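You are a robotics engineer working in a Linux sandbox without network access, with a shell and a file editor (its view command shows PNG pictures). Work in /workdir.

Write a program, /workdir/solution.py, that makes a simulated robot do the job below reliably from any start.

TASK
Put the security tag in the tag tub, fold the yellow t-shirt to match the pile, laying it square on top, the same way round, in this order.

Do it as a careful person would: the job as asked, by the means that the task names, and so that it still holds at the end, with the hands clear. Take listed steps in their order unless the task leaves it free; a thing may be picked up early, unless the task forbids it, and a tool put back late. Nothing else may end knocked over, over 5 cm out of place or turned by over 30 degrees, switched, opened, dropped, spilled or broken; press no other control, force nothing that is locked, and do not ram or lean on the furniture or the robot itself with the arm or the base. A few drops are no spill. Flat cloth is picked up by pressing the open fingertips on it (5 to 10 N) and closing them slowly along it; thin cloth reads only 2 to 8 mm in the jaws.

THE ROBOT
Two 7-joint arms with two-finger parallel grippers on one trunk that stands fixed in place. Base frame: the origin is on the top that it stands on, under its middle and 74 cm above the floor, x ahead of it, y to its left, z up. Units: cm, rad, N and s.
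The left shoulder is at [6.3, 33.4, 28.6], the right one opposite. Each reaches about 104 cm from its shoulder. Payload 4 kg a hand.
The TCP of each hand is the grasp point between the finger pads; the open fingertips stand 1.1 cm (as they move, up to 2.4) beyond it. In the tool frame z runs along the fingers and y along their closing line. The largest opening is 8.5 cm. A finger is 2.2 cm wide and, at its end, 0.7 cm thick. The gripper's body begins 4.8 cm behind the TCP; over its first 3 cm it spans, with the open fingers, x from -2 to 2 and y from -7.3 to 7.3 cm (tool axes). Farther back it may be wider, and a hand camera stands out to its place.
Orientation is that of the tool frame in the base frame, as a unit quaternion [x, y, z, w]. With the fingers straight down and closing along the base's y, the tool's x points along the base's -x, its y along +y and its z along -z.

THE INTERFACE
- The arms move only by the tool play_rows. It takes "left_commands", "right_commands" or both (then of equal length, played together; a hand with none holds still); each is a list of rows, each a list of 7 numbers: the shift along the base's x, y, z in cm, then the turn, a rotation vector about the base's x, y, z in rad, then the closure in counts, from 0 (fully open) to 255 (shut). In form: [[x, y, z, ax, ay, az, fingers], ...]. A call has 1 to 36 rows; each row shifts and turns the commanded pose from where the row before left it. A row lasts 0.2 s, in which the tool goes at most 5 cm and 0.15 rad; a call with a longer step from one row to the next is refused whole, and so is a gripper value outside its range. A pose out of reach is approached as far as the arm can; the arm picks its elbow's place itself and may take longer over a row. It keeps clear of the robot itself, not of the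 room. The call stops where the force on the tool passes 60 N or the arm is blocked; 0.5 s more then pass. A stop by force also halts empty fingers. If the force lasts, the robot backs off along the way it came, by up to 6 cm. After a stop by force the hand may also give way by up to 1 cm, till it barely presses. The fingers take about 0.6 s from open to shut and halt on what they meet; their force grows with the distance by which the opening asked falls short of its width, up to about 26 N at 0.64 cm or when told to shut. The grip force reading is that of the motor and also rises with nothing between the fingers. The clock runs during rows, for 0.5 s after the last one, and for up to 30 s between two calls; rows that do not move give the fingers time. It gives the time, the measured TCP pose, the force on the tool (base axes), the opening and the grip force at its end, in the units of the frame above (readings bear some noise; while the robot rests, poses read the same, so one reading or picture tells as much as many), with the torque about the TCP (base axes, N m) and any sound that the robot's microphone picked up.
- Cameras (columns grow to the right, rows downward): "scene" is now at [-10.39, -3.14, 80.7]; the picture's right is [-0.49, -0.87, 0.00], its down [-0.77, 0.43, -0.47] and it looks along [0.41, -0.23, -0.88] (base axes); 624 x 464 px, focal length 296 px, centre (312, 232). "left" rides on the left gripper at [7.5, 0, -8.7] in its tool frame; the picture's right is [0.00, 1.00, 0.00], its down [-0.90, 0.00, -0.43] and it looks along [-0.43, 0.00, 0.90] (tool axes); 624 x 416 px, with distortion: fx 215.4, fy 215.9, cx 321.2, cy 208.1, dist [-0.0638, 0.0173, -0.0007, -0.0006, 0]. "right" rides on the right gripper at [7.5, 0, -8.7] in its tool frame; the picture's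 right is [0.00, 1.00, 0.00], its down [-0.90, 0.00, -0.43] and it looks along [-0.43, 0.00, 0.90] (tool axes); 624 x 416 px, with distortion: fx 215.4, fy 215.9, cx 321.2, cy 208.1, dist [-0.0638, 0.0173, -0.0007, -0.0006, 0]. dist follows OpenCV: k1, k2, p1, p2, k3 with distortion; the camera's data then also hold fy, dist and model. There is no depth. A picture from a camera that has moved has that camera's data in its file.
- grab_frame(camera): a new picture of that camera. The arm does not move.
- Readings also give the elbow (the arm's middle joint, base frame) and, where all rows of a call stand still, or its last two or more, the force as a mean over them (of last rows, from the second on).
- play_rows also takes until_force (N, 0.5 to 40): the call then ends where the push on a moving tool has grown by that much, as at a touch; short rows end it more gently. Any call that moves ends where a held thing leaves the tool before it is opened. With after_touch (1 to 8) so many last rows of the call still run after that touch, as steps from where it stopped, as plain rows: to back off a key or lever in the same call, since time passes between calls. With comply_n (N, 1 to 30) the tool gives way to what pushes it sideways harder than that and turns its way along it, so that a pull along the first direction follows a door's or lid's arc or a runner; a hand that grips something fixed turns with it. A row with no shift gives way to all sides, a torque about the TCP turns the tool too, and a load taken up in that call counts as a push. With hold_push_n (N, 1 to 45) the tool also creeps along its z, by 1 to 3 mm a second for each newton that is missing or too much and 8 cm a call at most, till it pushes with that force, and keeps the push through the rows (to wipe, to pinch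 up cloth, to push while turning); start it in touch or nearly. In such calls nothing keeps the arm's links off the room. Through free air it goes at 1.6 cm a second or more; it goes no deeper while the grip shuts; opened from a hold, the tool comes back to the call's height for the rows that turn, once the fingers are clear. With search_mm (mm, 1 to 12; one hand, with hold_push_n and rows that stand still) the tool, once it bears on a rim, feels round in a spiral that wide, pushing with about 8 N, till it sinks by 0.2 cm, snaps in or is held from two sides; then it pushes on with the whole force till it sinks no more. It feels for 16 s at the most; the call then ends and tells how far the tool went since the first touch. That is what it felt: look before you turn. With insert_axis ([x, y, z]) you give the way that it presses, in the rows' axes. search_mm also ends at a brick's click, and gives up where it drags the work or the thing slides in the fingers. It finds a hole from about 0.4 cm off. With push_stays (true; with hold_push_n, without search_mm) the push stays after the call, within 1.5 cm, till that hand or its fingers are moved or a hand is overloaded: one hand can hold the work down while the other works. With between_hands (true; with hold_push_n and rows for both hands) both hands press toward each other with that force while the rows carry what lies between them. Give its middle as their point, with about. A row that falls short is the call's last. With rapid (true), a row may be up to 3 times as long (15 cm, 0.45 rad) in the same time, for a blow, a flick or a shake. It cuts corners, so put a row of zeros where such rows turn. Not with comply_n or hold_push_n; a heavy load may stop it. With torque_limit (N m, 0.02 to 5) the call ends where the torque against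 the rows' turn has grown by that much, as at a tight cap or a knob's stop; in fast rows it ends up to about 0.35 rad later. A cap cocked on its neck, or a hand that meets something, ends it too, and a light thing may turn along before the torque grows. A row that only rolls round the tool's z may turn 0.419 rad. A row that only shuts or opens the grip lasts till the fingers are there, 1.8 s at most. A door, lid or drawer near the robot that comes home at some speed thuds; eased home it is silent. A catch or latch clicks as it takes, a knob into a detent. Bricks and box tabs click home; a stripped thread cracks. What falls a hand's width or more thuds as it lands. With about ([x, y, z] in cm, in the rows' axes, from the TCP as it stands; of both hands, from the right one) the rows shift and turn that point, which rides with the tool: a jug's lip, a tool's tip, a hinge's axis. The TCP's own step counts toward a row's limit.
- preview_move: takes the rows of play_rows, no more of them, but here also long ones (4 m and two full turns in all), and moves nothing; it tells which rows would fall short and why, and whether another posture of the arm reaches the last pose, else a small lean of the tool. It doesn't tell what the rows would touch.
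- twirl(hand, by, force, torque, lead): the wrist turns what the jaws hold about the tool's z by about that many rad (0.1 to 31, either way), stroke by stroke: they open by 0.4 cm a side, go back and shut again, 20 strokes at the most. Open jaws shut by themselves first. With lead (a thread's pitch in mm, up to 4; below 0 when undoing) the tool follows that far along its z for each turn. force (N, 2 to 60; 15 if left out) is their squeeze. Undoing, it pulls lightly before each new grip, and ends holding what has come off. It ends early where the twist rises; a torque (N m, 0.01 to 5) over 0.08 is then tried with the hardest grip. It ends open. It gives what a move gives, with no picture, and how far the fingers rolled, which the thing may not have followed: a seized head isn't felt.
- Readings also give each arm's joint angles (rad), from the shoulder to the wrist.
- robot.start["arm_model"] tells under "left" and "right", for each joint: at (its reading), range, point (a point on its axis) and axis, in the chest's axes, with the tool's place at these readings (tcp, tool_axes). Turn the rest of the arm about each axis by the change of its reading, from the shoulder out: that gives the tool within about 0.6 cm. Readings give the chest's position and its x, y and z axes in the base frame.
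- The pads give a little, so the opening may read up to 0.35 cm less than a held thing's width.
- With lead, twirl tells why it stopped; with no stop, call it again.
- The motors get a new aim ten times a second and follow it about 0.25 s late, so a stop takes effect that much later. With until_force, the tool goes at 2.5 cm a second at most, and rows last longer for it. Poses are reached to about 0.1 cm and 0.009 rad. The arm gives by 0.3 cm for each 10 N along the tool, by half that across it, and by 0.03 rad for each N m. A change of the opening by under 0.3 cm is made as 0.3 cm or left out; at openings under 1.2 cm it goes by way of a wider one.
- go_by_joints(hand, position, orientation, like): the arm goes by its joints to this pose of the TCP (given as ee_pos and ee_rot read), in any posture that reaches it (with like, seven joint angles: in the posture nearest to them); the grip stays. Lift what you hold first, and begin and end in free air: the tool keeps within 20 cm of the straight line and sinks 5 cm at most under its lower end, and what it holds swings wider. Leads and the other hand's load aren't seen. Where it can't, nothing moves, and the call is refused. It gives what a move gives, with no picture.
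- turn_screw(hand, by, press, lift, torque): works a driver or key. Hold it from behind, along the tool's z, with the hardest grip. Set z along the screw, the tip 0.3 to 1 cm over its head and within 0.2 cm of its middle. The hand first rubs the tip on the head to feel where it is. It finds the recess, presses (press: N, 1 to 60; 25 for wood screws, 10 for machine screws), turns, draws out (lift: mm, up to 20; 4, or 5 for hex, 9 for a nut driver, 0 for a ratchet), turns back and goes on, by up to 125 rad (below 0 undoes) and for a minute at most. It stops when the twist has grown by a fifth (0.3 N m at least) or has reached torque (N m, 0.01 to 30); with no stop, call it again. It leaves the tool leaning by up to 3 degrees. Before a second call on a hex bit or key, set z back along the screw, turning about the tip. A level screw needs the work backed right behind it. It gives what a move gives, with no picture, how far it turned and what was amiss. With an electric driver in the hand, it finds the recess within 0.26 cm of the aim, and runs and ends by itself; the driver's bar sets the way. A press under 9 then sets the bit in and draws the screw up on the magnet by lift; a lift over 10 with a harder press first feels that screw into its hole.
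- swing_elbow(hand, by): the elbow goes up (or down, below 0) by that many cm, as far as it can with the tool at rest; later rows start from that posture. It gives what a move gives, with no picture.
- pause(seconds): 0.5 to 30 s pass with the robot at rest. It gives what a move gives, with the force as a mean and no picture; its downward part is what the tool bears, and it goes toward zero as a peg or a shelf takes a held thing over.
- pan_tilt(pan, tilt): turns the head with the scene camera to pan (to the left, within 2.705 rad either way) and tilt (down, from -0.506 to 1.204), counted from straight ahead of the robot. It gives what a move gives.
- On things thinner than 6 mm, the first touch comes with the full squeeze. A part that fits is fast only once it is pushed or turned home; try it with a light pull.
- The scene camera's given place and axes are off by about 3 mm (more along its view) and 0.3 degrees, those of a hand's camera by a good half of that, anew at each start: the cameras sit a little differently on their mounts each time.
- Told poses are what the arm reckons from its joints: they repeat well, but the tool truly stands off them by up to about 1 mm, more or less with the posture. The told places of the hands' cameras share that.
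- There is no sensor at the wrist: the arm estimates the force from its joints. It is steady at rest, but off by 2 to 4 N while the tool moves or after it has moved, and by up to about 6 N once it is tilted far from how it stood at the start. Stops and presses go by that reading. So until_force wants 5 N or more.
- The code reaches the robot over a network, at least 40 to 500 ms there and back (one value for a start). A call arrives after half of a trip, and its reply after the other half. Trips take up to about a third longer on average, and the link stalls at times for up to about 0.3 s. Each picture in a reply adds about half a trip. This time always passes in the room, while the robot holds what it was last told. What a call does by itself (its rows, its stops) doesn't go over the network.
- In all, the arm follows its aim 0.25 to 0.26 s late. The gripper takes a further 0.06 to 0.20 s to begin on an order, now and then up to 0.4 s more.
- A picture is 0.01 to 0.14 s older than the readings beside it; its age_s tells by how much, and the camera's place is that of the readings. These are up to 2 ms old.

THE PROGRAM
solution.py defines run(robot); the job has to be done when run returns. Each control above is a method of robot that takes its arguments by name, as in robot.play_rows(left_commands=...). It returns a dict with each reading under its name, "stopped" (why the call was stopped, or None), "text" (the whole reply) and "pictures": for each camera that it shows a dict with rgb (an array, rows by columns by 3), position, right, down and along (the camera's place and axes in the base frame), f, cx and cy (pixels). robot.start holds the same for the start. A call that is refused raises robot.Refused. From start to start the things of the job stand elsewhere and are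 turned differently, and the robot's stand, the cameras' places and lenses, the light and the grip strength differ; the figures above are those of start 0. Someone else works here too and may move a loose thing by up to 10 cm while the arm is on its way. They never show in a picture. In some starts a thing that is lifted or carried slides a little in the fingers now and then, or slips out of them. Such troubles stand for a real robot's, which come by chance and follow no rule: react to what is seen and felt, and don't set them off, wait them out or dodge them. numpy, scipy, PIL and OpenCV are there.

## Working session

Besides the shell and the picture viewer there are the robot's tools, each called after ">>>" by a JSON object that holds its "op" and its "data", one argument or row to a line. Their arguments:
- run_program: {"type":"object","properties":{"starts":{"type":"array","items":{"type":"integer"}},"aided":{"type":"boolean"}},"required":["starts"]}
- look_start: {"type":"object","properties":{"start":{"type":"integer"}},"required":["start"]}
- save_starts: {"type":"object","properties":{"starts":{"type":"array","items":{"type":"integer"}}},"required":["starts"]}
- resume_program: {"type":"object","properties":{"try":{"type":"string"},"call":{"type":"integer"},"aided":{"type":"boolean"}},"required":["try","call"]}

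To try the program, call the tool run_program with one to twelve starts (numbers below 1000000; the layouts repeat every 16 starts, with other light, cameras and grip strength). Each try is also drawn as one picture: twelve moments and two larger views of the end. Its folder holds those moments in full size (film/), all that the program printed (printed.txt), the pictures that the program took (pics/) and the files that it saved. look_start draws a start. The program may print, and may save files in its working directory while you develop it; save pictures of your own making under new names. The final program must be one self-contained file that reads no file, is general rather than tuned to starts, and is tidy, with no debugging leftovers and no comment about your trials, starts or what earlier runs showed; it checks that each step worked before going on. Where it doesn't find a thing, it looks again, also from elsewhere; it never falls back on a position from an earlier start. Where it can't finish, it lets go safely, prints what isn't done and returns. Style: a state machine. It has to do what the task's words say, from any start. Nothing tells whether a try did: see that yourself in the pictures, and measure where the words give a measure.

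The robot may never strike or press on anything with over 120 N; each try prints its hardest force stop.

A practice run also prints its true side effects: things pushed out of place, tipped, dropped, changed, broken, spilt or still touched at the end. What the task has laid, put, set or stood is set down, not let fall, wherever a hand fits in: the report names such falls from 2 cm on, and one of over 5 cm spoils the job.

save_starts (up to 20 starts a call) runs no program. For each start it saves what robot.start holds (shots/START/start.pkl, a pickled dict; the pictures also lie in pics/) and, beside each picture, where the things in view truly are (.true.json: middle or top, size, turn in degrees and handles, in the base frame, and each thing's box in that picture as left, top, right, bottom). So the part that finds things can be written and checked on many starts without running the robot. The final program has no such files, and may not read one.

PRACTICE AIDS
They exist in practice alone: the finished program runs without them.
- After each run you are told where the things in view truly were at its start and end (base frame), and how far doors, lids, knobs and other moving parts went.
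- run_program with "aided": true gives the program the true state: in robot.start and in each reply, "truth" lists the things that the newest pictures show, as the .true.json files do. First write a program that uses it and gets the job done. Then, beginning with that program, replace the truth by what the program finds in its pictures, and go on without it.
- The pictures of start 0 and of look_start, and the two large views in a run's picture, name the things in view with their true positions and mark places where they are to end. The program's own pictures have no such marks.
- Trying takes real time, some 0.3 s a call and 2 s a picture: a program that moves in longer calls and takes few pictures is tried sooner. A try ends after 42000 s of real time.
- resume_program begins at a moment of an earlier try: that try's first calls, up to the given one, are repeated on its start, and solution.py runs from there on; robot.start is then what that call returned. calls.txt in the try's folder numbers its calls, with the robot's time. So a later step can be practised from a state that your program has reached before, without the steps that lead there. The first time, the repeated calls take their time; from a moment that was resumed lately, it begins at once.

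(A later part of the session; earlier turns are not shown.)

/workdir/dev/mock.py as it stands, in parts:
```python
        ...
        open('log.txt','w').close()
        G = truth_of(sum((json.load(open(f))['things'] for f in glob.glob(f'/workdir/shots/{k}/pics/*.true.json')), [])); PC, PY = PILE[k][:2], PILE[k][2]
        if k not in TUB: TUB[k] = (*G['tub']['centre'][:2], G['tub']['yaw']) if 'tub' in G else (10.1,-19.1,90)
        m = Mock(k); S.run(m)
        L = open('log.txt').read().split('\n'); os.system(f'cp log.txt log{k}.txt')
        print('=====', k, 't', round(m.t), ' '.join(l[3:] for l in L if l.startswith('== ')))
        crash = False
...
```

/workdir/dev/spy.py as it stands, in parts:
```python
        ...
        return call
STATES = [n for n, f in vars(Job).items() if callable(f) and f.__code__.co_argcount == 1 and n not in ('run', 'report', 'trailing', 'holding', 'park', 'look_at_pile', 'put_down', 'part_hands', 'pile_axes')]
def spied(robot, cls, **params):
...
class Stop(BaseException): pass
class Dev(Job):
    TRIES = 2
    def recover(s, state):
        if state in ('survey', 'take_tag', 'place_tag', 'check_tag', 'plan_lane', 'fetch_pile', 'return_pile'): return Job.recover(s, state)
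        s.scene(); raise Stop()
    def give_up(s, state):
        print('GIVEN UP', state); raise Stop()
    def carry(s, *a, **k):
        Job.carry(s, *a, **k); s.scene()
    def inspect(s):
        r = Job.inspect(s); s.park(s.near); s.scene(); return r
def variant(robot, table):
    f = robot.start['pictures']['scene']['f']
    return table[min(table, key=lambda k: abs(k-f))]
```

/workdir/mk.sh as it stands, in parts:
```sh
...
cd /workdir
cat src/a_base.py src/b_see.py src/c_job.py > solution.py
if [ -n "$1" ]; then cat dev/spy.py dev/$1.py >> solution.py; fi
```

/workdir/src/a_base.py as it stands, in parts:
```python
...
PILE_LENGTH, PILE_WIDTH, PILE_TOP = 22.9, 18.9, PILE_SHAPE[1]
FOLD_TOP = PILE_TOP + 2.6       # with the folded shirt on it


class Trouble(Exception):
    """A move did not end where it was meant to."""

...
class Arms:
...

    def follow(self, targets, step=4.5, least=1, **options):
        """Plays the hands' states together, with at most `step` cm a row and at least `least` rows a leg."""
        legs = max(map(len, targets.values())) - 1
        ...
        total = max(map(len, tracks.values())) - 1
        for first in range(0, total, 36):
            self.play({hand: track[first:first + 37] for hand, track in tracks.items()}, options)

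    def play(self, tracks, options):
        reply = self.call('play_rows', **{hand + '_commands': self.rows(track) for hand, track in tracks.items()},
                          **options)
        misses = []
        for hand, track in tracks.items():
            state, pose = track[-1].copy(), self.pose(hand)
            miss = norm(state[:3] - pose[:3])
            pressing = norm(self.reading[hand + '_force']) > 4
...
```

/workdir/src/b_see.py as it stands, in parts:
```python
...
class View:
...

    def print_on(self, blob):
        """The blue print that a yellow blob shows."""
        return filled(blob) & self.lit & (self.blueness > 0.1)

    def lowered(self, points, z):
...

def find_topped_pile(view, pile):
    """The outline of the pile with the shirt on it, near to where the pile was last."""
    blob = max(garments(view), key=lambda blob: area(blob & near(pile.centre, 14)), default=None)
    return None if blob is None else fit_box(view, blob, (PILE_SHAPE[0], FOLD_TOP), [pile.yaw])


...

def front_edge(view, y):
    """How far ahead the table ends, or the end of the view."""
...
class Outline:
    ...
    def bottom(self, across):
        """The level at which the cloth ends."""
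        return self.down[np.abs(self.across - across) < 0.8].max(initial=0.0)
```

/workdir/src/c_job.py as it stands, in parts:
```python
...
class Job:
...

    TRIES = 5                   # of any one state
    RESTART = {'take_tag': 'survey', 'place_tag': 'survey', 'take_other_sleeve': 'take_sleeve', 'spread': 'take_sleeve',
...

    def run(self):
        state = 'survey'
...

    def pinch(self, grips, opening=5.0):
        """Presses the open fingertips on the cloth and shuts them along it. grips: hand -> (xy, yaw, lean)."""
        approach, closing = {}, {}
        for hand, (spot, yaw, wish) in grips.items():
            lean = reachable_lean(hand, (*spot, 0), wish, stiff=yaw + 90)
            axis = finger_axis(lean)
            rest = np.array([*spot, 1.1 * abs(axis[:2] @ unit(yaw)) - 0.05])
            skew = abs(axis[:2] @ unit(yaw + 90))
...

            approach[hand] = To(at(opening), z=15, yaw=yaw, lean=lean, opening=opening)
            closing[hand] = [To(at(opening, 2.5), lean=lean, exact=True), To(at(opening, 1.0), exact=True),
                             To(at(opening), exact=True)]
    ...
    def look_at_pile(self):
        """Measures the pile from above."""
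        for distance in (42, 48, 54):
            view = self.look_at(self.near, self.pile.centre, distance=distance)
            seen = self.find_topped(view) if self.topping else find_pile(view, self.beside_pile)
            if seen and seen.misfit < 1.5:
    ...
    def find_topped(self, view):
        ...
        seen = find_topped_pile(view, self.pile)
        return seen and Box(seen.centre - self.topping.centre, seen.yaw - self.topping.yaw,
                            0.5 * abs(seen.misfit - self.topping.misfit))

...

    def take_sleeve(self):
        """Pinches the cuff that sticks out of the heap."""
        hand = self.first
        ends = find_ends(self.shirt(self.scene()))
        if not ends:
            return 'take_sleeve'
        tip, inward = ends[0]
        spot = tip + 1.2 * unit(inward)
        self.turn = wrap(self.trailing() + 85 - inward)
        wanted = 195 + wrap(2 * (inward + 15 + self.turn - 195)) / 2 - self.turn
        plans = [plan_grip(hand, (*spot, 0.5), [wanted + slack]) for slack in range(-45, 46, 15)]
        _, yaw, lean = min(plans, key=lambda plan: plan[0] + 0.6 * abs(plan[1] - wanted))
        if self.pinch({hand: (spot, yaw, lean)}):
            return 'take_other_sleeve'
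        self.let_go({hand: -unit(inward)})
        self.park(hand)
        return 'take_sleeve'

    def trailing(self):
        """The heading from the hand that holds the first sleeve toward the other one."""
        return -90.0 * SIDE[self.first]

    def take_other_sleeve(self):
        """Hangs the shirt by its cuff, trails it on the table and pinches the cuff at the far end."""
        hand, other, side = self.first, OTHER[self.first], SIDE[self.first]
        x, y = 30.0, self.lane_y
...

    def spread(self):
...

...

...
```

View /workdir/v/m.png

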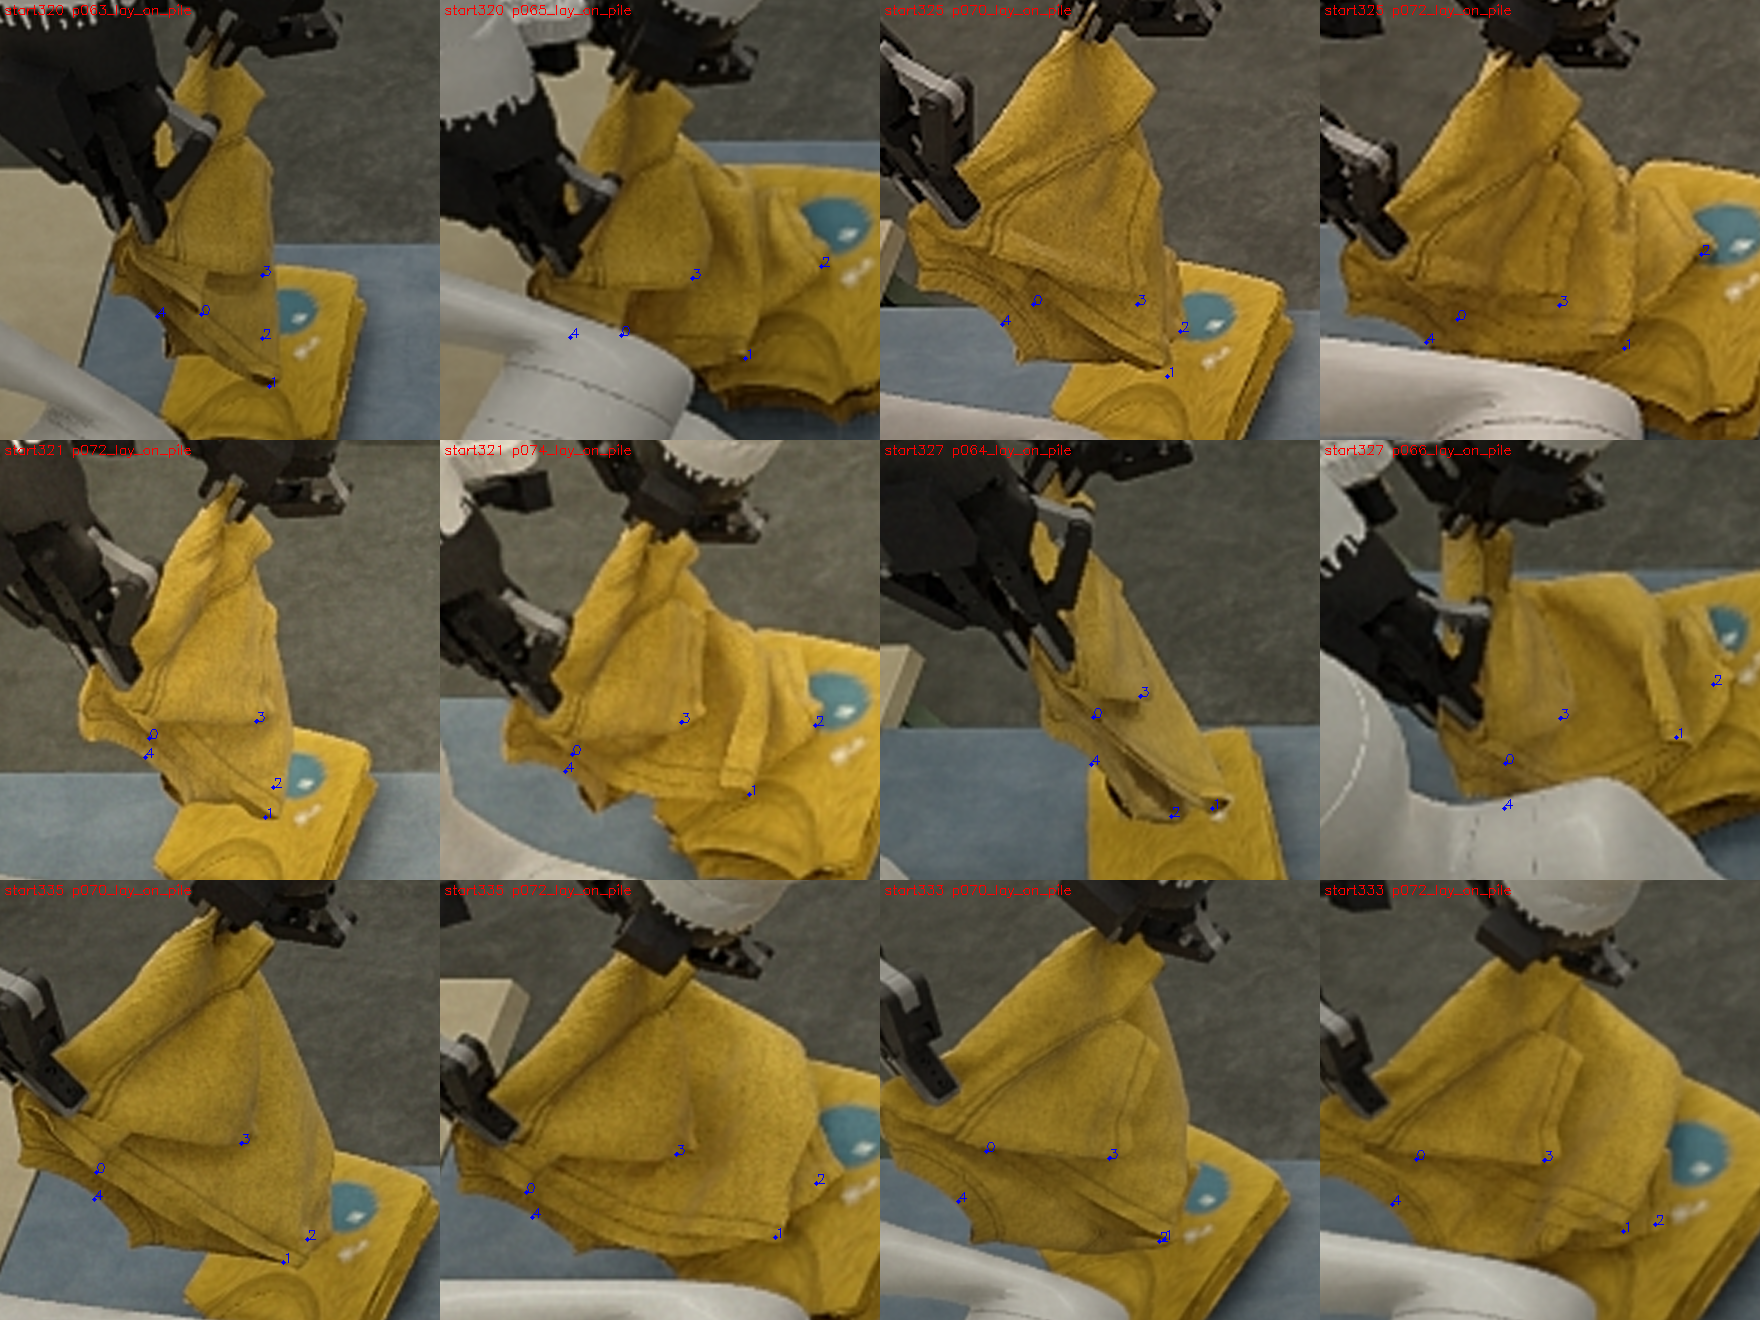

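```bash
cd /workdir; cp -r src src_019; python - <<'E'
p='src/a_base.py'; s=open(p).read()
old=s[s.index("    def follow(self, targets"):s.index("        misses = []")]
new=old.replace('''    def follow(self, targets, step=4.5, least=1, **options):
        """Plays the hands' states together, with at most `step` cm a row and at least `least` rows a leg."""''','''    def follow(self, targets, step=4.5, least=1, most=36, **options):
        """Plays the hands' states together: at most `step` cm a row, `least` rows a leg or more, `most` rows a call."""''')
new=new.replace('''        for first in range(0, total, 36):
            self.play({hand: track[first:first + 37] for hand, track in tracks.items()}, options)
''','''        for first in range(0, total, most):
            self.play({hand: track[first:first + most + 1] for hand, track in tracks.items()}, options)

    def send(self, tracks, options):
        return self.call('play_rows', **{hand + '_commands': self.rows(track) for hand, track in tracks.items()},
                         **options)

    def remainder(self, tracks):
        """What is left of the tracks after a call that was broken off."""
        self.call('pause', seconds=0.5)
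        poses = {hand: self.pose(hand) for hand in tracks}
        done = np.argmin(sum(norm(np.array(track)[:, :3] - poses[hand][:3]) for hand, track in tracks.items()))
        for hand, track in tracks.items():
            self.state[hand] = np.array([*poses[hand], track[done][6]])
        return {hand: [self.state[hand], *track[max(done, 1):]] for hand, track in tracks.items()}
''')
new=new.replace('''        reply = self.call('play_rows', **{hand + '_commands': self.rows(track) for hand, track in tracks.items()},
                          **options)
        misses''','''XX''')
i=new.index("    def play(self, tracks, options):")
new=new[:i]+'''    def play(self, tracks, options):
        try:
            reply = self.send(tracks, options)
        except self.robot.Refused as refusal:
            print(f'going on from where the hands are, since {refusal}')
            reply = self.send(self.remainder(tracks), options)
'''
s=s.replace(old,new)
open(p,'w').write(s)

p='src/b_see.py'; s=open(p).read()
s=s.replace('''    def print_on(self, blob):
        """The blue print that a yellow blob shows."""
        return filled(blob) & self.lit & (self.blueness > 0.1)
''','''    def print_on(self, blob, convex=False):
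        """The blue print that a yellow blob shows; in a convex blob it may reach to the edge."""
        parts = blobs(opened(filled(blob, convex) & self.lit & (self.blueness > 0.1), 0.2), 1.0)
        return parts[0] if parts else np.zeros_like(blob)
''')
s=s.replace('''def front_edge(view, y):''','''def farthest_end(shirt, way):
    """The end of the cloth that lies farthest along a heading, as (tip, heading inward)."""
    points = CELLS[shirt]
    reach = points @ unit(way)
    outer = points[reach > reach.max() - 1.5].mean(0)
    inward = heading(CELLS[shirt & near(outer, 5.0)].mean(0) - outer)
    return outer - 0.4 * unit(inward), inward


def front_edge(view, y):''')
s=s.replace('''        return self.down[np.abs(self.across - across) < 0.8].max(initial=0.0)''','''        return self.down[np.abs(self.across - across) < 0.8].max(initial=0.0)

    def waist(self):
        """The level of the fold at the waist, its middle and its width."""
        level = self.bottom(0.0)
        left, right = (self.side(side, level - 3.5, level - 1.0) for side in (1, -1))
        return level, (left - right) / 2, left + right

    def doubled(self, shortest, longest):
        """Whether the shirt lies folded once, straight across and to a length in that range."""
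        level, middle, width = self.waist()
        skew = self.bottom(middle + 11) - self.bottom(middle - 11)
        return shortest < level < longest and 28.5 < width < 37 and abs(skew) < 2.6


def fault_of_fold(view, pile):
    """What is amiss with the shirt on the pile, if anything. The view is cast onto the shirt's height."""
    blob = garment_at(view, pile.centre)
    mark = view.print_on(blob, convex=True)
    axes = unit(pile.yaw + np.array([0, 90])).T
    over = np.abs((CELLS[blob] - pile.centre) @ axes).max(0) - (PILE_LENGTH / 2, PILE_WIDTH / 2)
    if over.max() > 1.9:
        return f'it sticks out by {over.max():.1f} cm'
    if area(mark) < 26:
        return 'its print is not all on top'
    points = (CELLS[mark] - pile.centre) @ axes
    off = np.abs(points.mean(0) - PRINT_PLACE).max()
    if off > 2.4:
        return f'it lies {off:.1f} cm off'
    turn = abs(wrap(2 * heading(np.linalg.eigh(np.cov(points.T))[1][:, 0]))) / 2
    return f'it is turned by {turn:.0f} degrees' if turn > 13 else None''')
s=s.replace('''def find_topped_pile(view, pile):
    """The outline of the pile with the shirt on it, near to where the pile was last."""
    blob = max(garments(view), key=lambda blob: area(blob & near(pile.centre, 14)), default=None)
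    return None if blob is None else fit_box(view, blob, (PILE_SHAPE[0], FOLD_TOP), [pile.yaw])
''','''def garment_at(view, spot):
    around = near(spot, 14)
    blob = max(garments(view), key=lambda blob: area(blob & around), default=around & False)
    if not (blob & around).any():
        raise Trouble('the pile is not to be seen')
    return blob


def find_topped_pile(view, pile):
    """The outline of the pile with the shirt on it, near to where the pile was last."""
    return fit_box(view, garment_at(view, pile.centre), (PILE_SHAPE[0], FOLD_TOP), [pile.yaw])
''')
open(p,'w').write(s)
p='src/a_base.py'; s=open(p).read()
s=s.replace("FOLD_TOP = PILE_TOP + 2.6       # with the folded shirt on it\n","FOLD_TOP = PILE_TOP + 2.6       # with the folded shirt on it\nPRINT_PLACE = (-3.2, 0.0)       # of the print on that shirt, along and across the pile\n")
s=s.replace('"""A move did not end where it was meant to."""','"""A step did not go as it was meant to."""')
open(p,'w').write(s)

p='src/c_job.py'; s=open(p).read()
old=s[s.index("    TRIES = 5"):s.index("    def run(self):")]
s=s.replace(old,'''    TRIES = 15                  # of any one state
    REDOS = 4                   # new beginnings with the shirt, after which a flawed fold is left as it is
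    CARRYING = ('take_other_sleeve', 'spread', 'lay_flat', 'lay_halved', 'lay_on_pile', 'drag_out')
    HEM_DOWN = {-1: 0.6, 1: 2.0}    # how far below the collar the hem is put down, by the way of the pile's collar
    SHIFT = {-1: 1.1, 1: 0.3}   # how far toward its collar the shirt is held over the pile, likewise
    SIDE_OPENING = 5.5          # of the pinches on the shirt's side
    # For the pinch at the collar's end of that side and the one at the waist:
    FOLD = (9.7, 9.9)           # how far from the shirt's middle it is
    SWING = (10.8, 12.8)        # how far it goes out beyond the pile's middle
    FINISH = (6.5, 7.2)         # how far it comes back before it opens
    # For the hand on the pile's side and the other one:
    SPLAY = (10.0, -3.0)        # its forward lean in the pinch
    SIDE_LEAN = (0.0, 42.0)     # its outward lean over the pile
    LAG = (0.0, 0.9)            # how far the cloth stays behind it for that lean
    SLANT = 11.0                # of a hand that pushes the pile

    def __init__(self, robot):
        self.robot, self.arms = robot, Arms(robot)
        self.tries, self.setbacks = Counter(), Counter()
        self.tag_done = self.shirt_done = False
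        self.edge = self.wall = None            # where the table ends, and what stands there
        self.scene_shifts = []                  # hand cameras against the head camera
        self.tag = self.tub = self.head_tag = self.head_tub = self.tag_hand = self.tag_width = None
        self.decoys = np.zeros(CELLS.shape[:2], bool)
        self.pile = self.home = None            # the pile as it lies now and as it lay at first
        self.topping = None                     # what the shirt on it adds to its outline
        self.beside_pile = False                # cloth that is not to be taken for the pile
        self.near = self.far = self.collar = None   # the hand on the pile's side, the other, the collar's way along x
        self.lane_y = self.fold_y = self.land_x = 0.0
        self.first = 'left'                     # the hand that has the shirt, or is to take it
        self.taker = None                       # the hand that is to take it next, if not the other one
        self.aim = None                         # the heading in which the end to be taken lies, if known
        self.drags = 0                          # how often it has to be dragged out before that end is a cuff
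        self.turn = self.half = 0.0             # the turn that a held sleeve needs; half the span between pinches
        self.holds = {}                         # hand -> (place along the shirt's side, which end)

''')
s=s.replace('''    def pinch(self, grips, opening=5.0):
        """Presses the open fingertips on the cloth and shuts them along it. grips: hand -> (xy, yaw, lean)."""''','''    def pinch(self, grips, opening=5.0, level=0.0):
        """Presses the open fingertips on the cloth and shuts them along it. grips: hand -> (xy, yaw, lean)."""''')
s=s.replace("lean = reachable_lean(hand, (*spot, 0), wish, stiff=yaw + 90)","lean = reachable_lean(hand, (*spot, level), wish, stiff=yaw + 90)")
s=s.replace("rest = np.array([*spot, 1.1 * abs(axis[:2] @ unit(yaw)) - 0.05])","rest = np.array([*spot, level + 1.1 * abs(axis[:2] @ unit(yaw)) - 0.05])")
s=s.replace("To(at(opening), z=15, yaw=yaw, lean=lean, opening=opening)\n            closing","To(at(opening), z=level + 15, yaw=yaw, lean=lean, opening=opening)\n            closing")
s=s.replace('''        return seen and Box(seen.centre - self.topping.centre, seen.yaw - self.topping.yaw,
                            0.5 * abs(seen.misfit - self.topping.misfit))''','''        return Box(seen.centre - self.topping.centre, seen.yaw - self.topping.yaw,
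                   0.5 * abs(seen.misfit - self.topping.misfit))''')
s=s.replace('''            view = self.look_at(self.near, self.pile.centre, distance=distance)
''','''            view = self.look_at(self.near, self.pile.centre, distance=distance + 10 * bool(self.topping))
''').replace("for distance in (42, 48, 54):","for distance in (42, 46, 50):")

# ---- sleeves
old=s[s.index("    def take_sleeve(self):"):s.index("    def spread(self):")]
s=s.replace(old,'''    def take_sleeve(self):
        """Pinches the cuff that sticks out of the heap or, on a new beginning, the end that is aimed at."""
        hand, mask = self.first, self.shirt(self.scene()) & (CELLS[..., 0] < self.edge - 2)
        ends = find_ends(mask) if self.aim is None else [farthest_end(mask, self.aim)]
        if not ends:
            return self.start_over(2)
        tip, inward = ends[0]
        spot = tip + 1.2 * unit(inward)
        self.turn = wrap(self.trailing() + 85 - inward)
        wanted = 195 + wrap(2 * (inward + 15 + self.turn - 195)) / 2 - self.turn
        plans = [plan_grip(hand, (*spot, 0.5), [wanted + slack]) for slack in range(-45, 46, 15)]
        _, yaw, lean = min(plans, key=lambda plan: plan[0] + 0.6 * abs(plan[1] - wanted))
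        if self.pinch({hand: (spot, yaw, lean)}):
            return 'drag_out' if self.drags else 'take_other_sleeve'
        self.let_go({hand: -unit(inward)})
        self.park(hand)
        return 'take_sleeve'

    def trailing(self):
        """The heading from the hand that holds the shirt toward the other one."""
        return -90.0 * SIDE[self.first]

    def trail(self, *points):
        """Lets the shirt hang from one hand and draws it along the lane, toward that hand's side. points: (y, z)."""
        hand, start = self.first, self.arms.tip(self.first)
        hang, *path = ((30.0, self.lane_y + SIDE[hand] * y, z) for y, z in points)
        self.arms.go(hand, To(start + (excess(18 - start[0]) / 2 + 2, 0, excess(22 - start[2]))),
                     To(hang, yaw=self.arms.yaw(hand) + self.turn, lean=(0, 0)), To(), least=[5, 7, 5])
        self.turn = 0.0
        if not self.holding(hand):
            raise Trouble('the shirt slipped')
        self.arms.go(hand, *map(To, path), step=3.5)

    def take_other_sleeve(self):
        """Trails the shirt by its cuff and pinches the cuff at the far end."""
        other = OTHER[self.first]
        self.trail((-13, 49.5), (-13, 44), (-5, 39.5), (5, 33.5), (17, 22.5))
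        tip, inward = farthest_end(self.shirt(self.scene()), self.trailing())
        spot = tip + 1.2 * unit(inward)
        if self.pinch({other: (spot, easier_yaw(other, (*spot, 0), inward), (0, 0))}):
            self.turn = wrap(self.trailing() + 180 - inward)
            return 'spread'
        self.let_go({other: -unit(inward)})
        self.park(other)
        return 'take_other_sleeve'

''')
s=s.replace('''        if not 25 < norm(hem) < 35:
            return 'take_sleeve'
''','''        if not (25 < norm(hem) < 35 and abs(hem[0]) < 12):
            print('the hem does not lie ahead')
            return self.start_over(2)
''')
s=s.replace('''        end = way * self.land_x - Outline(self.shirt(self.scene()), way).collar + self.HEM_DOWN
''','''        view = self.scene()
        mask = self.shirt(view)
        if area(view.print_on(mask) & (np.abs(CELLS[..., 1] - self.fold_y) < 9)) > 12:
            self.taker = self.first
            raise Trouble('the shirt lies face up')
        end = way * self.land_x - Outline(mask, way).collar + self.HEM_DOWN[self.collar]
''')
s=s.replace('''        outline = Outline(self.shirt(self.scene()), -self.collar)
        grips = {}
''','''        outline = Outline(self.shirt(self.scene()), -self.collar)
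        if not outline.doubled(18.0, 26.0) and self.may_redo():
            print('the hem does not lie on the collar')
            return self.start_over(1)
        grips = {}
''')
s=s.replace('''(4, 4, 1), (1.5, 1.8, 1)))), step=2.2)
        self.let_go({hand: np.zeros(2) for hand in HANDS})
        self.park()
        return 'fetch_pile'
''','''(4, 4, 1), (1.5, 1.8, 1)))), step=2.2, most=9)
        self.let_go({hand: np.zeros(2) for hand in HANDS})
        self.park()
        return 'check_halved'

    def check_halved(self):
        """Makes sure that the shirt lies straight, as long as the pile and with its print in the middle."""
        view = self.scene()
        mask = self.shirt(view)
        outline, mark = Outline(mask, self.collar), view.print_on(mask)
        print_place = outline.spot(outline.waist()[1], 15.3)
        neat = outline.doubled(20.6, 24.8) and area(mark) > 22 and norm(CELLS[mark].mean(0) - print_place) < 2.4
        if not neat and self.may_redo():
            print('the shirt is not neatly halved')
            return self.start_over(1)
        return 'fetch_pile'
''')
old=s[s.index("    def take_side(self):"):s.index("    def report(self):")]
s=s.replace(old,'''    def take_side(self):
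        """Pinches the halved shirt at both ends of the line along which its side is to be folded."""
        outline = Outline(self.shirt(self.scene()), self.collar)
        length, middle, _ = outline.waist()
        away = -SIDE[self.near]
        shoulder = outline.top(middle + away * 13.5)
        downs = np.clip(shoulder, 2.6, 4.3) + 1.6, outline.bottom(middle + away * self.FOLD[1]) - 1.9
        print(f'halved: length {length:.1f} middle {middle:.1f} tail {shoulder:.1f}')
        grips = {}
        for hand, end, splay in zip((self.near, self.far), (0, 1)[::-int(self.collar)], self.SPLAY):
            self.holds[hand] = length / 2 - downs[end], end
            grips[hand] = outline.spot(middle + away * self.FOLD[end], downs[end]), 180.0, (splay, 0)
        if self.pinch(grips, opening=self.SIDE_OPENING):
            return 'lay_on_pile'
        self.let_go({hand: np.zeros(2) for hand in HANDS})
        self.part_hands()
        return 'take_side'

    def part_hands(self):
        """Parks hands that stand close together, one after the other."""
        self.arms.move({self.near: [To(by=(-2, 0, 7), exact=True)], self.far: [To(by=(1, 0, 7), exact=True)]})
        self.park(self.far)
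        self.park(self.near)

    def side_paths(self, hand):
        """A side pinch's ways up over the pile, outward across it, and back and down."""
        (along, end), role = self.holds[hand], int(hand == self.far)
        askew = wrap(2 * self.pile.yaw) / 2
        collar, outward = unit(self.pile.yaw), unit(askew + 90 * SIDE[self.near])
        middle = self.pile.centre + self.SHIFT[self.collar] * collar
        swing, finish = self.SWING[end], self.FINISH[end] + self.LAG[role]

        def over(*points):
            return [np.array([*(middle + 1.01 * along * collar + out * outward), PILE_TOP + z]) for out, z in points]

        above, *landing = over((-7.5, 32.5), (-6.5, 30.3), (-2.5, 24.7), (swing - 2, 17.5), (swing, 15.0))
        rolling = over(*((swing - share * (swing + finish), z)
                         for share, z in ((0.3, 11.8), (0.6, 8.0), (0.85, 4.4), (1, 2.2))))
        start, level = self.arms.tip(hand)[:2], self.arms.lean(hand)
        lean = reachable_lean(hand, landing + rolling, self.SIDE_LEAN[role] * outward)
        way = middle - 7.5 * outward + (self.collar * along, 0) - start
        rise = [To(start + share * way, z=z, lean=level + (lean - level) * tilt ** (1 if role else 3))
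                for share, z, tilt in ((0.06, 8, 0.1), (0.2, 20, 0.45), (0.55, 35, 0.85))]
        rise += [To(above, yaw=180 + askew, lean=lean), To()]
        return rise, [To(tip) for tip in landing], [To(tip) for tip in rolling]

    def lay_on_pile(self):
        """Hangs the shirt by its side, lays the other side on the pile and rolls the chest over it."""
        rise, landing, rolling = (dict(zip(HANDS, paths)) for paths in zip(*map(self.side_paths, HANDS)))
        self.taker = self.near
        self.arms.move(rise, step=3.6, least=[1, 1, 1, 5, 4], most=12)
        if not self.holding():
            raise Trouble('the side slipped')
        self.arms.move(landing, step=2.4)
        self.arms.move(rolling, step=2.3)
        self.let_go({hand: 0.3 * np.sign(along) * unit(self.pile.yaw) for hand, (along, _) in self.holds.items()})
        self.taker = None
        self.part_hands()
        return 'inspect'

    def inspect(self):
        """Measures the folded shirt from above."""
        view = self.look_at(self.near, self.pile.centre, distance=52)
        seen = find_topped_pile(view, self.pile)
        self.topping = Box(seen.centre - self.pile.centre, wrap(seen.yaw - self.pile.yaw), seen.misfit)
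        fault = fault_of_fold(View(view.picture, PILE_TOP + 2.0), self.pile)
        self.shirt_done = fault is None
        if fault:
            print(f'the fold is not neat: {fault}')
        return 'take_off' if fault and self.may_redo() else 'return_pile'

    # -------- beginning again

    def may_redo(self):
        return self.tries['drag_out'] < 2 * self.REDOS and self.tries['take_hem'] <= self.REDOS

    def start_over(self, drags):
        """Aims at the end of the shirt that lies away from the pile."""
        self.first, self.taker, self.aim, self.drags = self.far, None, 90.0 * SIDE[self.far], drags
        return 'take_sleeve'

    def take_off(self):
        """Pinches the shirt on the pile, on the side by which it was laid."""
        hand, (forward, inward) = self.near, self.pile_axes()
        if self.pinch({hand: (self.pile.centre + 5.0 * inward, 180 + heading(forward), (0, 0))}, level=PILE_TOP + 0.2):
            self.first = self.taker = hand
            self.topping, self.drags, self.turn = None, 1, 0.0
            return 'drag_out'
        self.let_go({hand: np.zeros(2)})
        return 'inspect'

    def regather(self):
        """Goes on from the hand that still holds the shirt, or from where it lies."""
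        keeper = self.keep_one()
        if keeper:
            self.first, self.drags, self.turn = keeper, max(self.drags, 1), 0.0
            return 'drag_out'
        mask = find_shirt(self.scene(), self.pile)
        return 'take_off' if mask is None else self.start_over(2)

    def drag_out(self):
        """Lays the shirt out along the lane. Its far end is then a cuff or a corner of the hem, and from those a cuff."""
        hand = self.first
        self.trail((-15, 49.5), (-15, 46), (-3, 35), (9, 22), (17, 9), (18, 2))
        self.let_go({hand: SIDE[hand] * ACROSS})
        self.park(hand)
        self.aim, self.drags = self.trailing(), self.drags - 1
        self.first, self.taker = self.taker or OTHER[hand], None
        return 'take_sleeve'

    def keep_one(self):
        """Empties and parks the hands, but for one that holds something. Tells which that is."""
        keeper = next((hand for hand in (self.first, OTHER[self.first]) if self.holding(hand)), None)
        self.arms.move({hand: [To(opening=4.0, exact=True), To(z=max(self.arms.tip(hand)[2], 15), exact=True)]
                        for hand in HANDS if hand != keeper}, least=[4, 2])
        for hand in sorted(HANDS, key=lambda hand: -self.arms.tip(hand)[0]):
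            if hand == keeper:
                self.arms.go(hand, To(z=max(self.arms.tip(hand)[2], 25)),
                             To((34, self.lane_y + 12 * SIDE[hand], 42), lean=(0, 0)), most=12)
            else:
                self.park(hand)
        return keeper

    def put_down(self):
        """Sets down what a hand still holds, and parks the hands."""
        hand = self.keep_one()
        if hand:
            self.arms.travel({hand: To((30, self.lane_y) if self.tag_done else self.tag.centre, z=15)})
            self.arms.go(hand, To(z=0.8), step=1.0, until_force=7)
            self.arms.go(hand, To(opening=7.0, exact=True), To(z=15), least=[4, 1])
            self.park(hand)

    def recover(self, state):
        """Names the state with which to go on after a trouble."""
        full = any(map(self.holding, HANDS))
        if state == 'place_tag' and full:
            return state
        if self.tag_done and (full or state in self.CARRYING):
            return 'regather'
        with suppress(Trouble, self.robot.Refused):
            self.put_down()
        return state if self.tag_done else 'survey'

    # -------- ending

    def give_up(self, state):
        print(f'{state}: no success in {self.TRIES} tries')
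        with suppress(Trouble, self.robot.Refused):
            self.put_down()
        return {'finish': None, 'return_pile': 'finish'}.get(state, 'return_pile')

    def finish(self):
        self.park()

''')
open(p,'w').write(s)
E
python - <<'E'
p='/workdir/dev/spy.py'; s=open(p).read()
s=s.replace("'part_hands', 'pile_axes')]","'part_hands', 'pile_axes', 'may_redo', 'keep_one', 'trail')]")
old=s[s.index("class Dev(Job):"):s.index("def variant")]
s=s.replace(old,'''class Dev(Job):
    TRIES = 7; REDOS = 2; SLIP = None; FAIL = None
    def __init__(s, robot):
        Job.__init__(s, robot); move = s.arms.move; s.moves = Counter()
        def spied_move(paths, **k):
            move(paths, **k); st = robot.state; s.moves[st] += 1
            if st == 'lay_on_pile' and s.moves[st] % 5 in (1, 2): s.scene()
            if s.SLIP and s.SLIP[:2] == (st, s.moves[st]):
                hand = getattr(s, s.SLIP[2], s.SLIP[2]); s.SLIP = None; print('FORCED SLIP', hand)
                move({hand: [To(opening=4, exact=True), To(exact=True), To(opening=0, exact=True)]}, least=[3, 4, 3])
                s.scene(); raise Trouble('forced slip')
        s.arms.move = spied_move
    def recover(s, state):
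        if s.tries['take_hem'] > s.REDOS + 1 or s.tries['drag_out'] > 5: s.scene(); raise Stop()
        return Job.recover(s, state)
    def start_over(s, n):
        if s.tries['take_hem'] > s.REDOS + 1 or s.tries['drag_out'] > 4: raise Stop()
        return Job.start_over(s, n)
    def check_halved(s):
        r = Job.check_halved(s)
        if s.FAIL == 'halved': s.FAIL = None; print('FORCED FAIL'); return s.start_over(1)
        return r
    def inspect(s):
        r = Job.inspect(s); s.park(s.near); s.scene()
        if s.FAIL == 'inspect': s.FAIL = None; print('FORCED FAIL'); return 'take_off'
        return 'return_pile' if getattr(s, 'NO_REDO', 0) else r
''')
open(p,'w').write(s)
p='/workdir/dev/d1.py'; s=open(p).read()
s='''fault_of_fold = lambda v, p: None
class Dry(Dev):
    def holding(s, *hands): return all(s.arms.state[h][6] == 255 and h != s.lost for h in hands or HANDS)
    lost = None
    def recover(s, state):
        s.lost = s.SLIPPED; return Job.recover(s, state)
    def keep_one(s):
        r = Job.keep_one(s); s.lost = None; return r
    def check_halved(s): return 'fetch_pile'
    def take_sleeve(s):
        if s.aim is None: s.aim = -90.0*SIDE[s.first]
        return Job.take_sleeve(s)
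    def shirt(s, view):
        st = s.robot.state; X = s.land_x; y = s.fold_y
        if s.SLIP: s.SLIPPED = getattr(s, s.SLIP[2], s.SLIP[2])
        if st in ('take_sleeve', 'take_other_sleeve'): X = 35; y = s.lane_y; half = [(8, 0), (16, 5), (8, 10)]; sg = 1
        elif st == 'take_hem': X = min(s.edge-2, 41); y = s.lane_y; half = [(15.6, 0), (15.6, 22)]; sg = 1
        elif st in ('lay_flat', 'take_waist'): sg = -s.collar; half = [(5.5, 0), (14, 5), (20, 9), (19, 17), (15.7, 17), (15.7, 21.5)]
        else: sg = s.collar; X = (26.0 if sg > 0 else min(s.edge - 0.7, 42.0)) + sg*22.2; half = [(5.5, 0), (5.5, 1), (15.7, 1), (15.7, 6), (21, 9), (19, 17), (15.7, 17), (15.7, 22.2)]
        P = [(X-sg*d, y+u) for u, d in half]+[(X-sg*d, y-u) for u, d in half[::-1]]
        m = np.zeros(CELLS.shape[:2], np.uint8); cv2.fillPoly(m, [np.round((np.array(P)-CELLS[0,0])/CELL).astype(np.int32)[:, ::-1]], 1)
        view.print_on = lambda b: b & False
        return m > 0
find_shirt = lambda v, p: 1
def run(robot): spied(robot, Dry, **(variant(robot, TABLE) if 'TABLE' in globals() else {}))
'''
open(p,'w').write(s)
E
cat > plan.py <<'E'
from var import write
write([(320,{'SLIP':('take_other_sleeve',1,'first')}),(322,{'SLIP':('take_other_sleeve',1,'first')}),(321,{'SLIP':('spread',1,'right'),'SWING':(10.8,11.3)}),
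(323,{'SLIP':('lay_flat',1,'left')}),(325,{'SLIP':('lay_flat',1,'right')}),(329,{'SLIP':('lay_halved',1,'right'),'SWING':(10.8,14.0)}),(327,{'SLIP':('lay_halved',1,'left'),'SWING':(10.8,11.3)}),
(333,{'SLIP':('lay_on_pile',1,'far')}),(324,{'SLIP':('lay_on_pile',1,'near'),'SWING':(10.8,14.0)}),(335,{'FAIL':'inspect'}),(331,{'FAIL':'inspect'}),(334,{'FAIL':'halved','SWING':(10.8,14.0)})])
E
python plan.py; ./mk.sh d1; head -1 dev/d2.py >> solution.py
python - <<'E'
p='/workdir/dev/mock.py'; s=open(p).read()
s=s.replace("        G = truth_of(","        k0, k = k, k % 16\n        G = truth_of(").replace("m = Mock(k);","m = Mock(k0);").replace("print('=====', k,","print('=====', k0,")
open(p,'w').write(s)
E
cd dev; timeout 550 python mock.py 320 321 323 333 324 335 2>&1 | grep -v "survey YAW\|CLEARANCE [01]\|NOTE ...._tag\|NOTE place_tag" | sed 's/survey take_tag place_tag check_tag plan_lane//; s/ q\[[^]]*\]//g; s/real=0//' | cut -c1-330
```

```text
===== 320 t 0 survey
CRASH Traceback (most recent call last):
  File "/workdir/solution.py", line 1420, in spied
    try: job.run()
         ~~~~~~~^^
  File "/workdir/solution.py", line 717, in run
    state = getattr(self, state)()
  File "/workdir/solution.py", line 1418, in wrapped
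    spy.state = n; print('==', n); return f()
                                          ~^^
  File "/workdir/solution.py", line 814, in survey
    self.park()
    ~~~~~~~~~^^
  File "/workdir/solution.py", line 738, in park
    self.arms.travel({hand: To((40, 58 * SIDE[hand], 28), yaw=195 if hand == 'left' else 165, lean=(0, 0))
    ~~~~~~~~~~~~~~~~^^^^^^^^^^^^^^^^^^^^^^^^^^^^^^^^^^^^^^^^^^^^^^^^^^^^^^^^^^^^^^^^^^^^^^^^^^^^^^^^^^^^^^
                      for hand in hands or HANDS})
                      ^^^^^^^^^^^^^^^^^^^^^^^^^^^^
  File "/workdir/solution.py", line 356, in travel
    self.follow(routes, step=4.9, least=0)
    ~~~~~~~~~~~^^^^^^^^^^^^^^^^^^^^^^^^^^^
  File "/workdir/solution.py", line 316, in follow
    self.play({hand: track[first:first + most + 1] for hand, track in tracks.items()}, options)
    ~~~~~~~~~^^^^^^^^^^^^^^^^^^^^^^^^^^^^^^^^^^^^^^^^^^^^^^^^^^^^^^^^^^^^^^^^^^^^^^^^^^^^^^^^^^
  File "/workdir/solution.py", line 333, in play
    reply = self.send(tracks, options)
  File "/workdir/solution.py", line 319, in send
    return self.call('play_rows', **{hand + '_commands': self.rows(track) for hand, track in tracks.items()},
           ~~~~~~~~~^^^^^^^^^^^^^^^^^^^^^^^^^^^^^^^^^^^^^^^^^^^^^^^^^^^^^^^^^^^^^^^^^^^^^^^^^^^^^^^^^^^^^^^^^
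                     **options)
                     ^^^^^^^^^^
  File "/workdir/solution.py", line 239, in call
    reply = getattr(self.robot, control)(**arguments)
  File "/workdir/solution.py", line 1390, in call
    try: rep = f(**kw)
               ~^^^^^^
  File "/workdir/dev/mock.py", line 35, in play_rows
    if S.JOB.__dict__.get('wall', 99) < far+0.5: notes.add(f'WALL {round(far-S.JOB.wall)}')
       ^^^^^^^^^^^^^^^^^^^^^^^^^^^^^^^^^^^^^^^^
TypeError: '>' not supported between instances of 'float' and 'NoneType'


===== 321 t 0 survey
CRASH Traceback (most recent call last):
  File "/workdir/solution.py", line 1420, in spied
    try: job.run()
         ~~~~~~~^^
  File "/workdir/solution.py", line 717, in run
    state = getattr(self, state)()
  File "/workdir/solution.py", line 1418, in wrapped
    spy.state = n; print('==', n); return f()
                                          ~^^
  File "/workdir/solution.py", line 814, in survey
    self.park()
    ~~~~~~~~~^^
  File "/workdir/solution.py", line 738, in park
    self.arms.travel({hand: To((40, 58 * SIDE[hand], 28), yaw=195 if hand == 'left' else 165, lean=(0, 0))
    ~~~~~~~~~~~~~~~~^^^^^^^^^^^^^^^^^^^^^^^^^^^^^^^^^^^^^^^^^^^^^^^^^^^^^^^^^^^^^^^^^^^^^^^^^^^^^^^^^^^^^^
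                      for hand in hands or HANDS})
                      ^^^^^^^^^^^^^^^^^^^^^^^^^^^^
  File "/workdir/solution.py", line 356, in travel
    self.follow(routes, step=4.9, least=0)
    ~~~~~~~~~~~^^^^^^^^^^^^^^^^^^^^^^^^^^^
  File "/workdir/solution.py", line 316, in follow
    self.play({hand: track[first:first + most + 1] for hand, track in tracks.items()}, options)
    ~~~~~~~~~^^^^^^^^^^^^^^^^^^^^^^^^^^^^^^^^^^^^^^^^^^^^^^^^^^^^^^^^^^^^^^^^^^^^^^^^^^^^^^^^^^
  File "/workdir/solution.py", line 333, in play
    reply = self.send(tracks, options)
  File "/workdir/solution.py", line 319, in send
    return self.call('play_rows', **{hand + '_commands': self.rows(track) for hand, track in tracks.items()},
           ~~~~~~~~~^^^^^^^^^^^^^^^^^^^^^^^^^^^^^^^^^^^^^^^^^^^^^^^^^^^^^^^^^^^^^^^^^^^^^^^^^^^^^^^^^^^^^^^^^
                     **options)
                     ^^^^^^^^^^
  File "/workdir/solution.py", line 239, in call
    reply = getattr(self.robot, control)(**arguments)
  File "/workdir/solution.py", line 1390, in call
    try: rep = f(**kw)
               ~^^^^^^
  File "/workdir/dev/mock.py", line 35, in play_rows
    if S.JOB.__dict__.get('wall', 99) < far+0.5: notes.add(f'WALL {round(far-S.JOB.wall)}')
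       ^^^^^^^^^^^^^^^^^^^^^^^^^^^^^^^^^^^^^^^^
TypeError: '>' not supported between instances of 'float' and 'NoneType'


===== 323 t 0 survey
CRASH Traceback (most recent call last):
  File "/workdir/solution.py", line 1420, in spied
    try: job.run()
         ~~~~~~~^^
  File "/workdir/solution.py", line 717, in run
    state = getattr(self, state)()
  File "/workdir/solution.py", line 1418, in wrapped
    spy.state = n; print('==', n); return f()
                                          ~^^
  File "/workdir/solution.py", line 814, in survey
    self.park()
    ~~~~~~~~~^^
  File "/workdir/solution.py", line 738, in park
    self.arms.travel({hand: To((40, 58 * SIDE[hand], 28), yaw=195 if hand == 'left' else 165, lean=(0, 0))
    ~~~~~~~~~~~~~~~~^^^^^^^^^^^^^^^^^^^^^^^^^^^^^^^^^^^^^^^^^^^^^^^^^^^^^^^^^^^^^^^^^^^^^^^^^^^^^^^^^^^^^^
                      for hand in hands or HANDS})
                      ^^^^^^^^^^^^^^^^^^^^^^^^^^^^
  File "/workdir/solution.py", line 356, in travel
    self.follow(routes, step=4.9, least=0)
    ~~~~~~~~~~~^^^^^^^^^^^^^^^^^^^^^^^^^^^
  File "/workdir/solution.py", line 316, in follow
    self.play({hand: track[first:first + most + 1] for hand, track in tracks.items()}, options)
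    ~~~~~~~~~^^^^^^^^^^^^^^^^^^^^^^^^^^^^^^^^^^^^^^^^^^^^^^^^^^^^^^^^^^^^^^^^^^^^^^^^^^^^^^^^^^
  File "/workdir/solution.py", line 333, in play
    reply = self.send(tracks, options)
  File "/workdir/solution.py", line 319, in send
    return self.call('play_rows', **{hand + '_commands': self.rows(track) for hand, track in tracks.items()},
           ~~~~~~~~~^^^^^^^^^^^^^^^^^^^^^^^^^^^^^^^^^^^^^^^^^^^^^^^^^^^^^^^^^^^^^^^^^^^^^^^^^^^^^^^^^^^^^^^^^
                     **options)
                     ^^^^^^^^^^
  File "/workdir/solution.py", line 239, in call
    reply = getattr(self.robot, control)(**arguments)
  File "/workdir/solution.py", line 1390, in call
    try: rep = f(**kw)
               ~^^^^^^
  File "/workdir/dev/mock.py", line 35, in play_rows
    if S.JOB.__dict__.get('wall', 99) < far+0.5: notes.add(f'WALL {round(far-S.JOB.wall)}')
       ^^^^^^^^^^^^^^^^^^^^^^^^^^^^^^^^^^^^^^^^
TypeError: '>' not supported between instances of 'float' and 'NoneType'


===== 333 t 0 survey
CRASH Traceback (most recent call last):
  File "/workdir/solution.py", line 1420, in spied
    try: job.run()
         ~~~~~~~^^
  File "/workdir/solution.py", line 717, in run
    state = getattr(self, state)()
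  File "/workdir/solution.py", line 1418, in wrapped
    spy.state = n; print('==', n); return f()
                                          ~^^
  File "/workdir/solution.py", line 814, in survey
    self.park()
    ~~~~~~~~~^^
  File "/workdir/solution.py", line 738, in park
    self.arms.travel({hand: To((40, 58 * SIDE[hand], 28), yaw=195 if hand == 'left' else 165, lean=(0, 0))
    ~~~~~~~~~~~~~~~~^^^^^^^^^^^^^^^^^^^^^^^^^^^^^^^^^^^^^^^^^^^^^^^^^^^^^^^^^^^^^^^^^^^^^^^^^^^^^^^^^^^^^^
                      for hand in hands or HANDS})
                      ^^^^^^^^^^^^^^^^^^^^^^^^^^^^
  File "/workdir/solution.py", line 356, in travel
    self.follow(routes, step=4.9, least=0)
    ~~~~~~~~~~~^^^^^^^^^^^^^^^^^^^^^^^^^^^
  File "/workdir/solution.py", line 316, in follow
    self.play({hand: track[first:first + most + 1] for hand, track in tracks.items()}, options)
    ~~~~~~~~~^^^^^^^^^^^^^^^^^^^^^^^^^^^^^^^^^^^^^^^^^^^^^^^^^^^^^^^^^^^^^^^^^^^^^^^^^^^^^^^^^^
  File "/workdir/solution.py", line 333, in play
    reply = self.send(tracks, options)
  File "/workdir/solution.py", line 319, in send
    return self.call('play_rows', **{hand + '_commands': self.rows(track) for hand, track in tracks.items()},
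           ~~~~~~~~~^^^^^^^^^^^^^^^^^^^^^^^^^^^^^^^^^^^^^^^^^^^^^^^^^^^^^^^^^^^^^^^^^^^^^^^^^^^^^^^^^^^^^^^^^
                     **options)
                     ^^^^^^^^^^
  File "/workdir/solution.py", line 239, in call
    reply = getattr(self.robot, control)(**arguments)
  File "/workdir/solution.py", line 1390, in call
    try: rep = f(**kw)
               ~^^^^^^
  File "/workdir/dev/mock.py", line 35, in play_rows
    if S.JOB.__dict__.get('wall', 99) < far+0.5: notes.add(f'WALL {round(far-S.JOB.wall)}')
       ^^^^^^^^^^^^^^^^^^^^^^^^^^^^^^^^^^^^^^^^
TypeError: '>' not supported between instances of 'float' and 'NoneType'


===== 324 t 0 survey
CRASH Traceback (most recent call last):
  File "/workdir/solution.py", line 1420, in spied
    try: job.run()
         ~~~~~~~^^
  File "/workdir/solution.py", line 717, in run
    state = getattr(self, state)()
  File "/workdir/solution.py", line 1418, in wrapped
    spy.state = n; print('==', n); return f()
                                          ~^^
  File "/workdir/solution.py", line 814, in survey
    self.park()
    ~~~~~~~~~^^
  File "/workdir/solution.py", line 738, in park
    self.arms.travel({hand: To((40, 58 * SIDE[hand], 28), yaw=195 if hand == 'left' else 165, lean=(0, 0))
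    ~~~~~~~~~~~~~~~~^^^^^^^^^^^^^^^^^^^^^^^^^^^^^^^^^^^^^^^^^^^^^^^^^^^^^^^^^^^^^^^^^^^^^^^^^^^^^^^^^^^^^^
                      for hand in hands or HANDS})
                      ^^^^^^^^^^^^^^^^^^^^^^^^^^^^
  File "/workdir/solution.py", line 356, in travel
    self.follow(routes, step=4.9, least=0)
    ~~~~~~~~~~~^^^^^^^^^^^^^^^^^^^^^^^^^^^
  File "/workdir/solution.py", line 316, in follow
    self.play({hand: track[first:first + most + 1] for hand, track in tracks.items()}, options)
    ~~~~~~~~~^^^^^^^^^^^^^^^^^^^^^^^^^^^^^^^^^^^^^^^^^^^^^^^^^^^^^^^^^^^^^^^^^^^^^^^^^^^^^^^^^^
  File "/workdir/solution.py", line 333, in play
    reply = self.send(tracks, options)
  File "/workdir/solution.py", line 319, in send
    return self.call('play_rows', **{hand + '_commands': self.rows(track) for hand, track in tracks.items()},
           ~~~~~~~~~^^^^^^^^^^^^^^^^^^^^^^^^^^^^^^^^^^^^^^^^^^^^^^^^^^^^^^^^^^^^^^^^^^^^^^^^^^^^^^^^^^^^^^^^^
                     **options)
                     ^^^^^^^^^^
  File "/workdir/solution.py", line 239, in call
    reply = getattr(self.robot, control)(**arguments)
  File "/workdir/solution.py", line 1390, in call
    try: rep = f(**kw)
               ~^^^^^^
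  File "/workdir/dev/mock.py", line 35, in play_rows
    if S.JOB.__dict__.get('wall', 99) < far+0.5: notes.add(f'WALL {round(far-S.JOB.wall)}')
       ^^^^^^^^^^^^^^^^^^^^^^^^^^^^^^^^^^^^^^^^
TypeError: '>' not supported between instances of 'float' and 'NoneType'


===== 335 t 0 survey
CRASH Traceback (most recent call last):
  File "/workdir/solution.py", line 1420, in spied
    try: job.run()
         ~~~~~~~^^
  File "/workdir/solution.py", line 717, in run
    state = getattr(self, state)()
  File "/workdir/solution.py", line 1418, in wrapped
    spy.state = n; print('==', n); return f()
                                          ~^^
  File "/workdir/solution.py", line 814, in survey
    self.park()
    ~~~~~~~~~^^
  File "/workdir/solution.py", line 738, in park
    self.arms.travel({hand: To((40, 58 * SIDE[hand], 28), yaw=195 if hand == 'left' else 165, lean=(0, 0))
    ~~~~~~~~~~~~~~~~^^^^^^^^^^^^^^^^^^^^^^^^^^^^^^^^^^^^^^^^^^^^^^^^^^^^^^^^^^^^^^^^^^^^^^^^^^^^^^^^^^^^^^
                      for hand in hands or HANDS})
                      ^^^^^^^^^^^^^^^^^^^^^^^^^^^^
  File "/workdir/solution.py", line 356, in travel
    self.follow(routes, step=4.9, least=0)
    ~~~~~~~~~~~^^^^^^^^^^^^^^^^^^^^^^^^^^^
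  File "/workdir/solution.py", line 316, in follow
    self.play({hand: track[first:first + most + 1] for hand, track in tracks.items()}, options)
    ~~~~~~~~~^^^^^^^^^^^^^^^^^^^^^^^^^^^^^^^^^^^^^^^^^^^^^^^^^^^^^^^^^^^^^^^^^^^^^^^^^^^^^^^^^^
  File "/workdir/solution.py", line 333, in play
    reply = self.send(tracks, options)
  File "/workdir/solution.py", line 319, in send
    return self.call('play_rows', **{hand + '_commands': self.rows(track) for hand, track in tracks.items()},
           ~~~~~~~~~^^^^^^^^^^^^^^^^^^^^^^^^^^^^^^^^^^^^^^^^^^^^^^^^^^^^^^^^^^^^^^^^^^^^^^^^^^^^^^^^^^^^^^^^^
                     **options)
                     ^^^^^^^^^^
  File "/workdir/solution.py", line 239, in call
    reply = getattr(self.robot, control)(**arguments)
  File "/workdir/solution.py", line 1390, in call
    try: rep = f(**kw)
               ~^^^^^^
  File "/workdir/dev/mock.py", line 35, in play_rows
    if S.JOB.__dict__.get('wall', 99) < far+0.5: notes.add(f'WALL {round(far-S.JOB.wall)}')
       ^^^^^^^^^^^^^^^^^^^^^^^^^^^^^^^^^^^^^^^^
TypeError: '>' not supported between instances of 'float' and 'NoneType'
```

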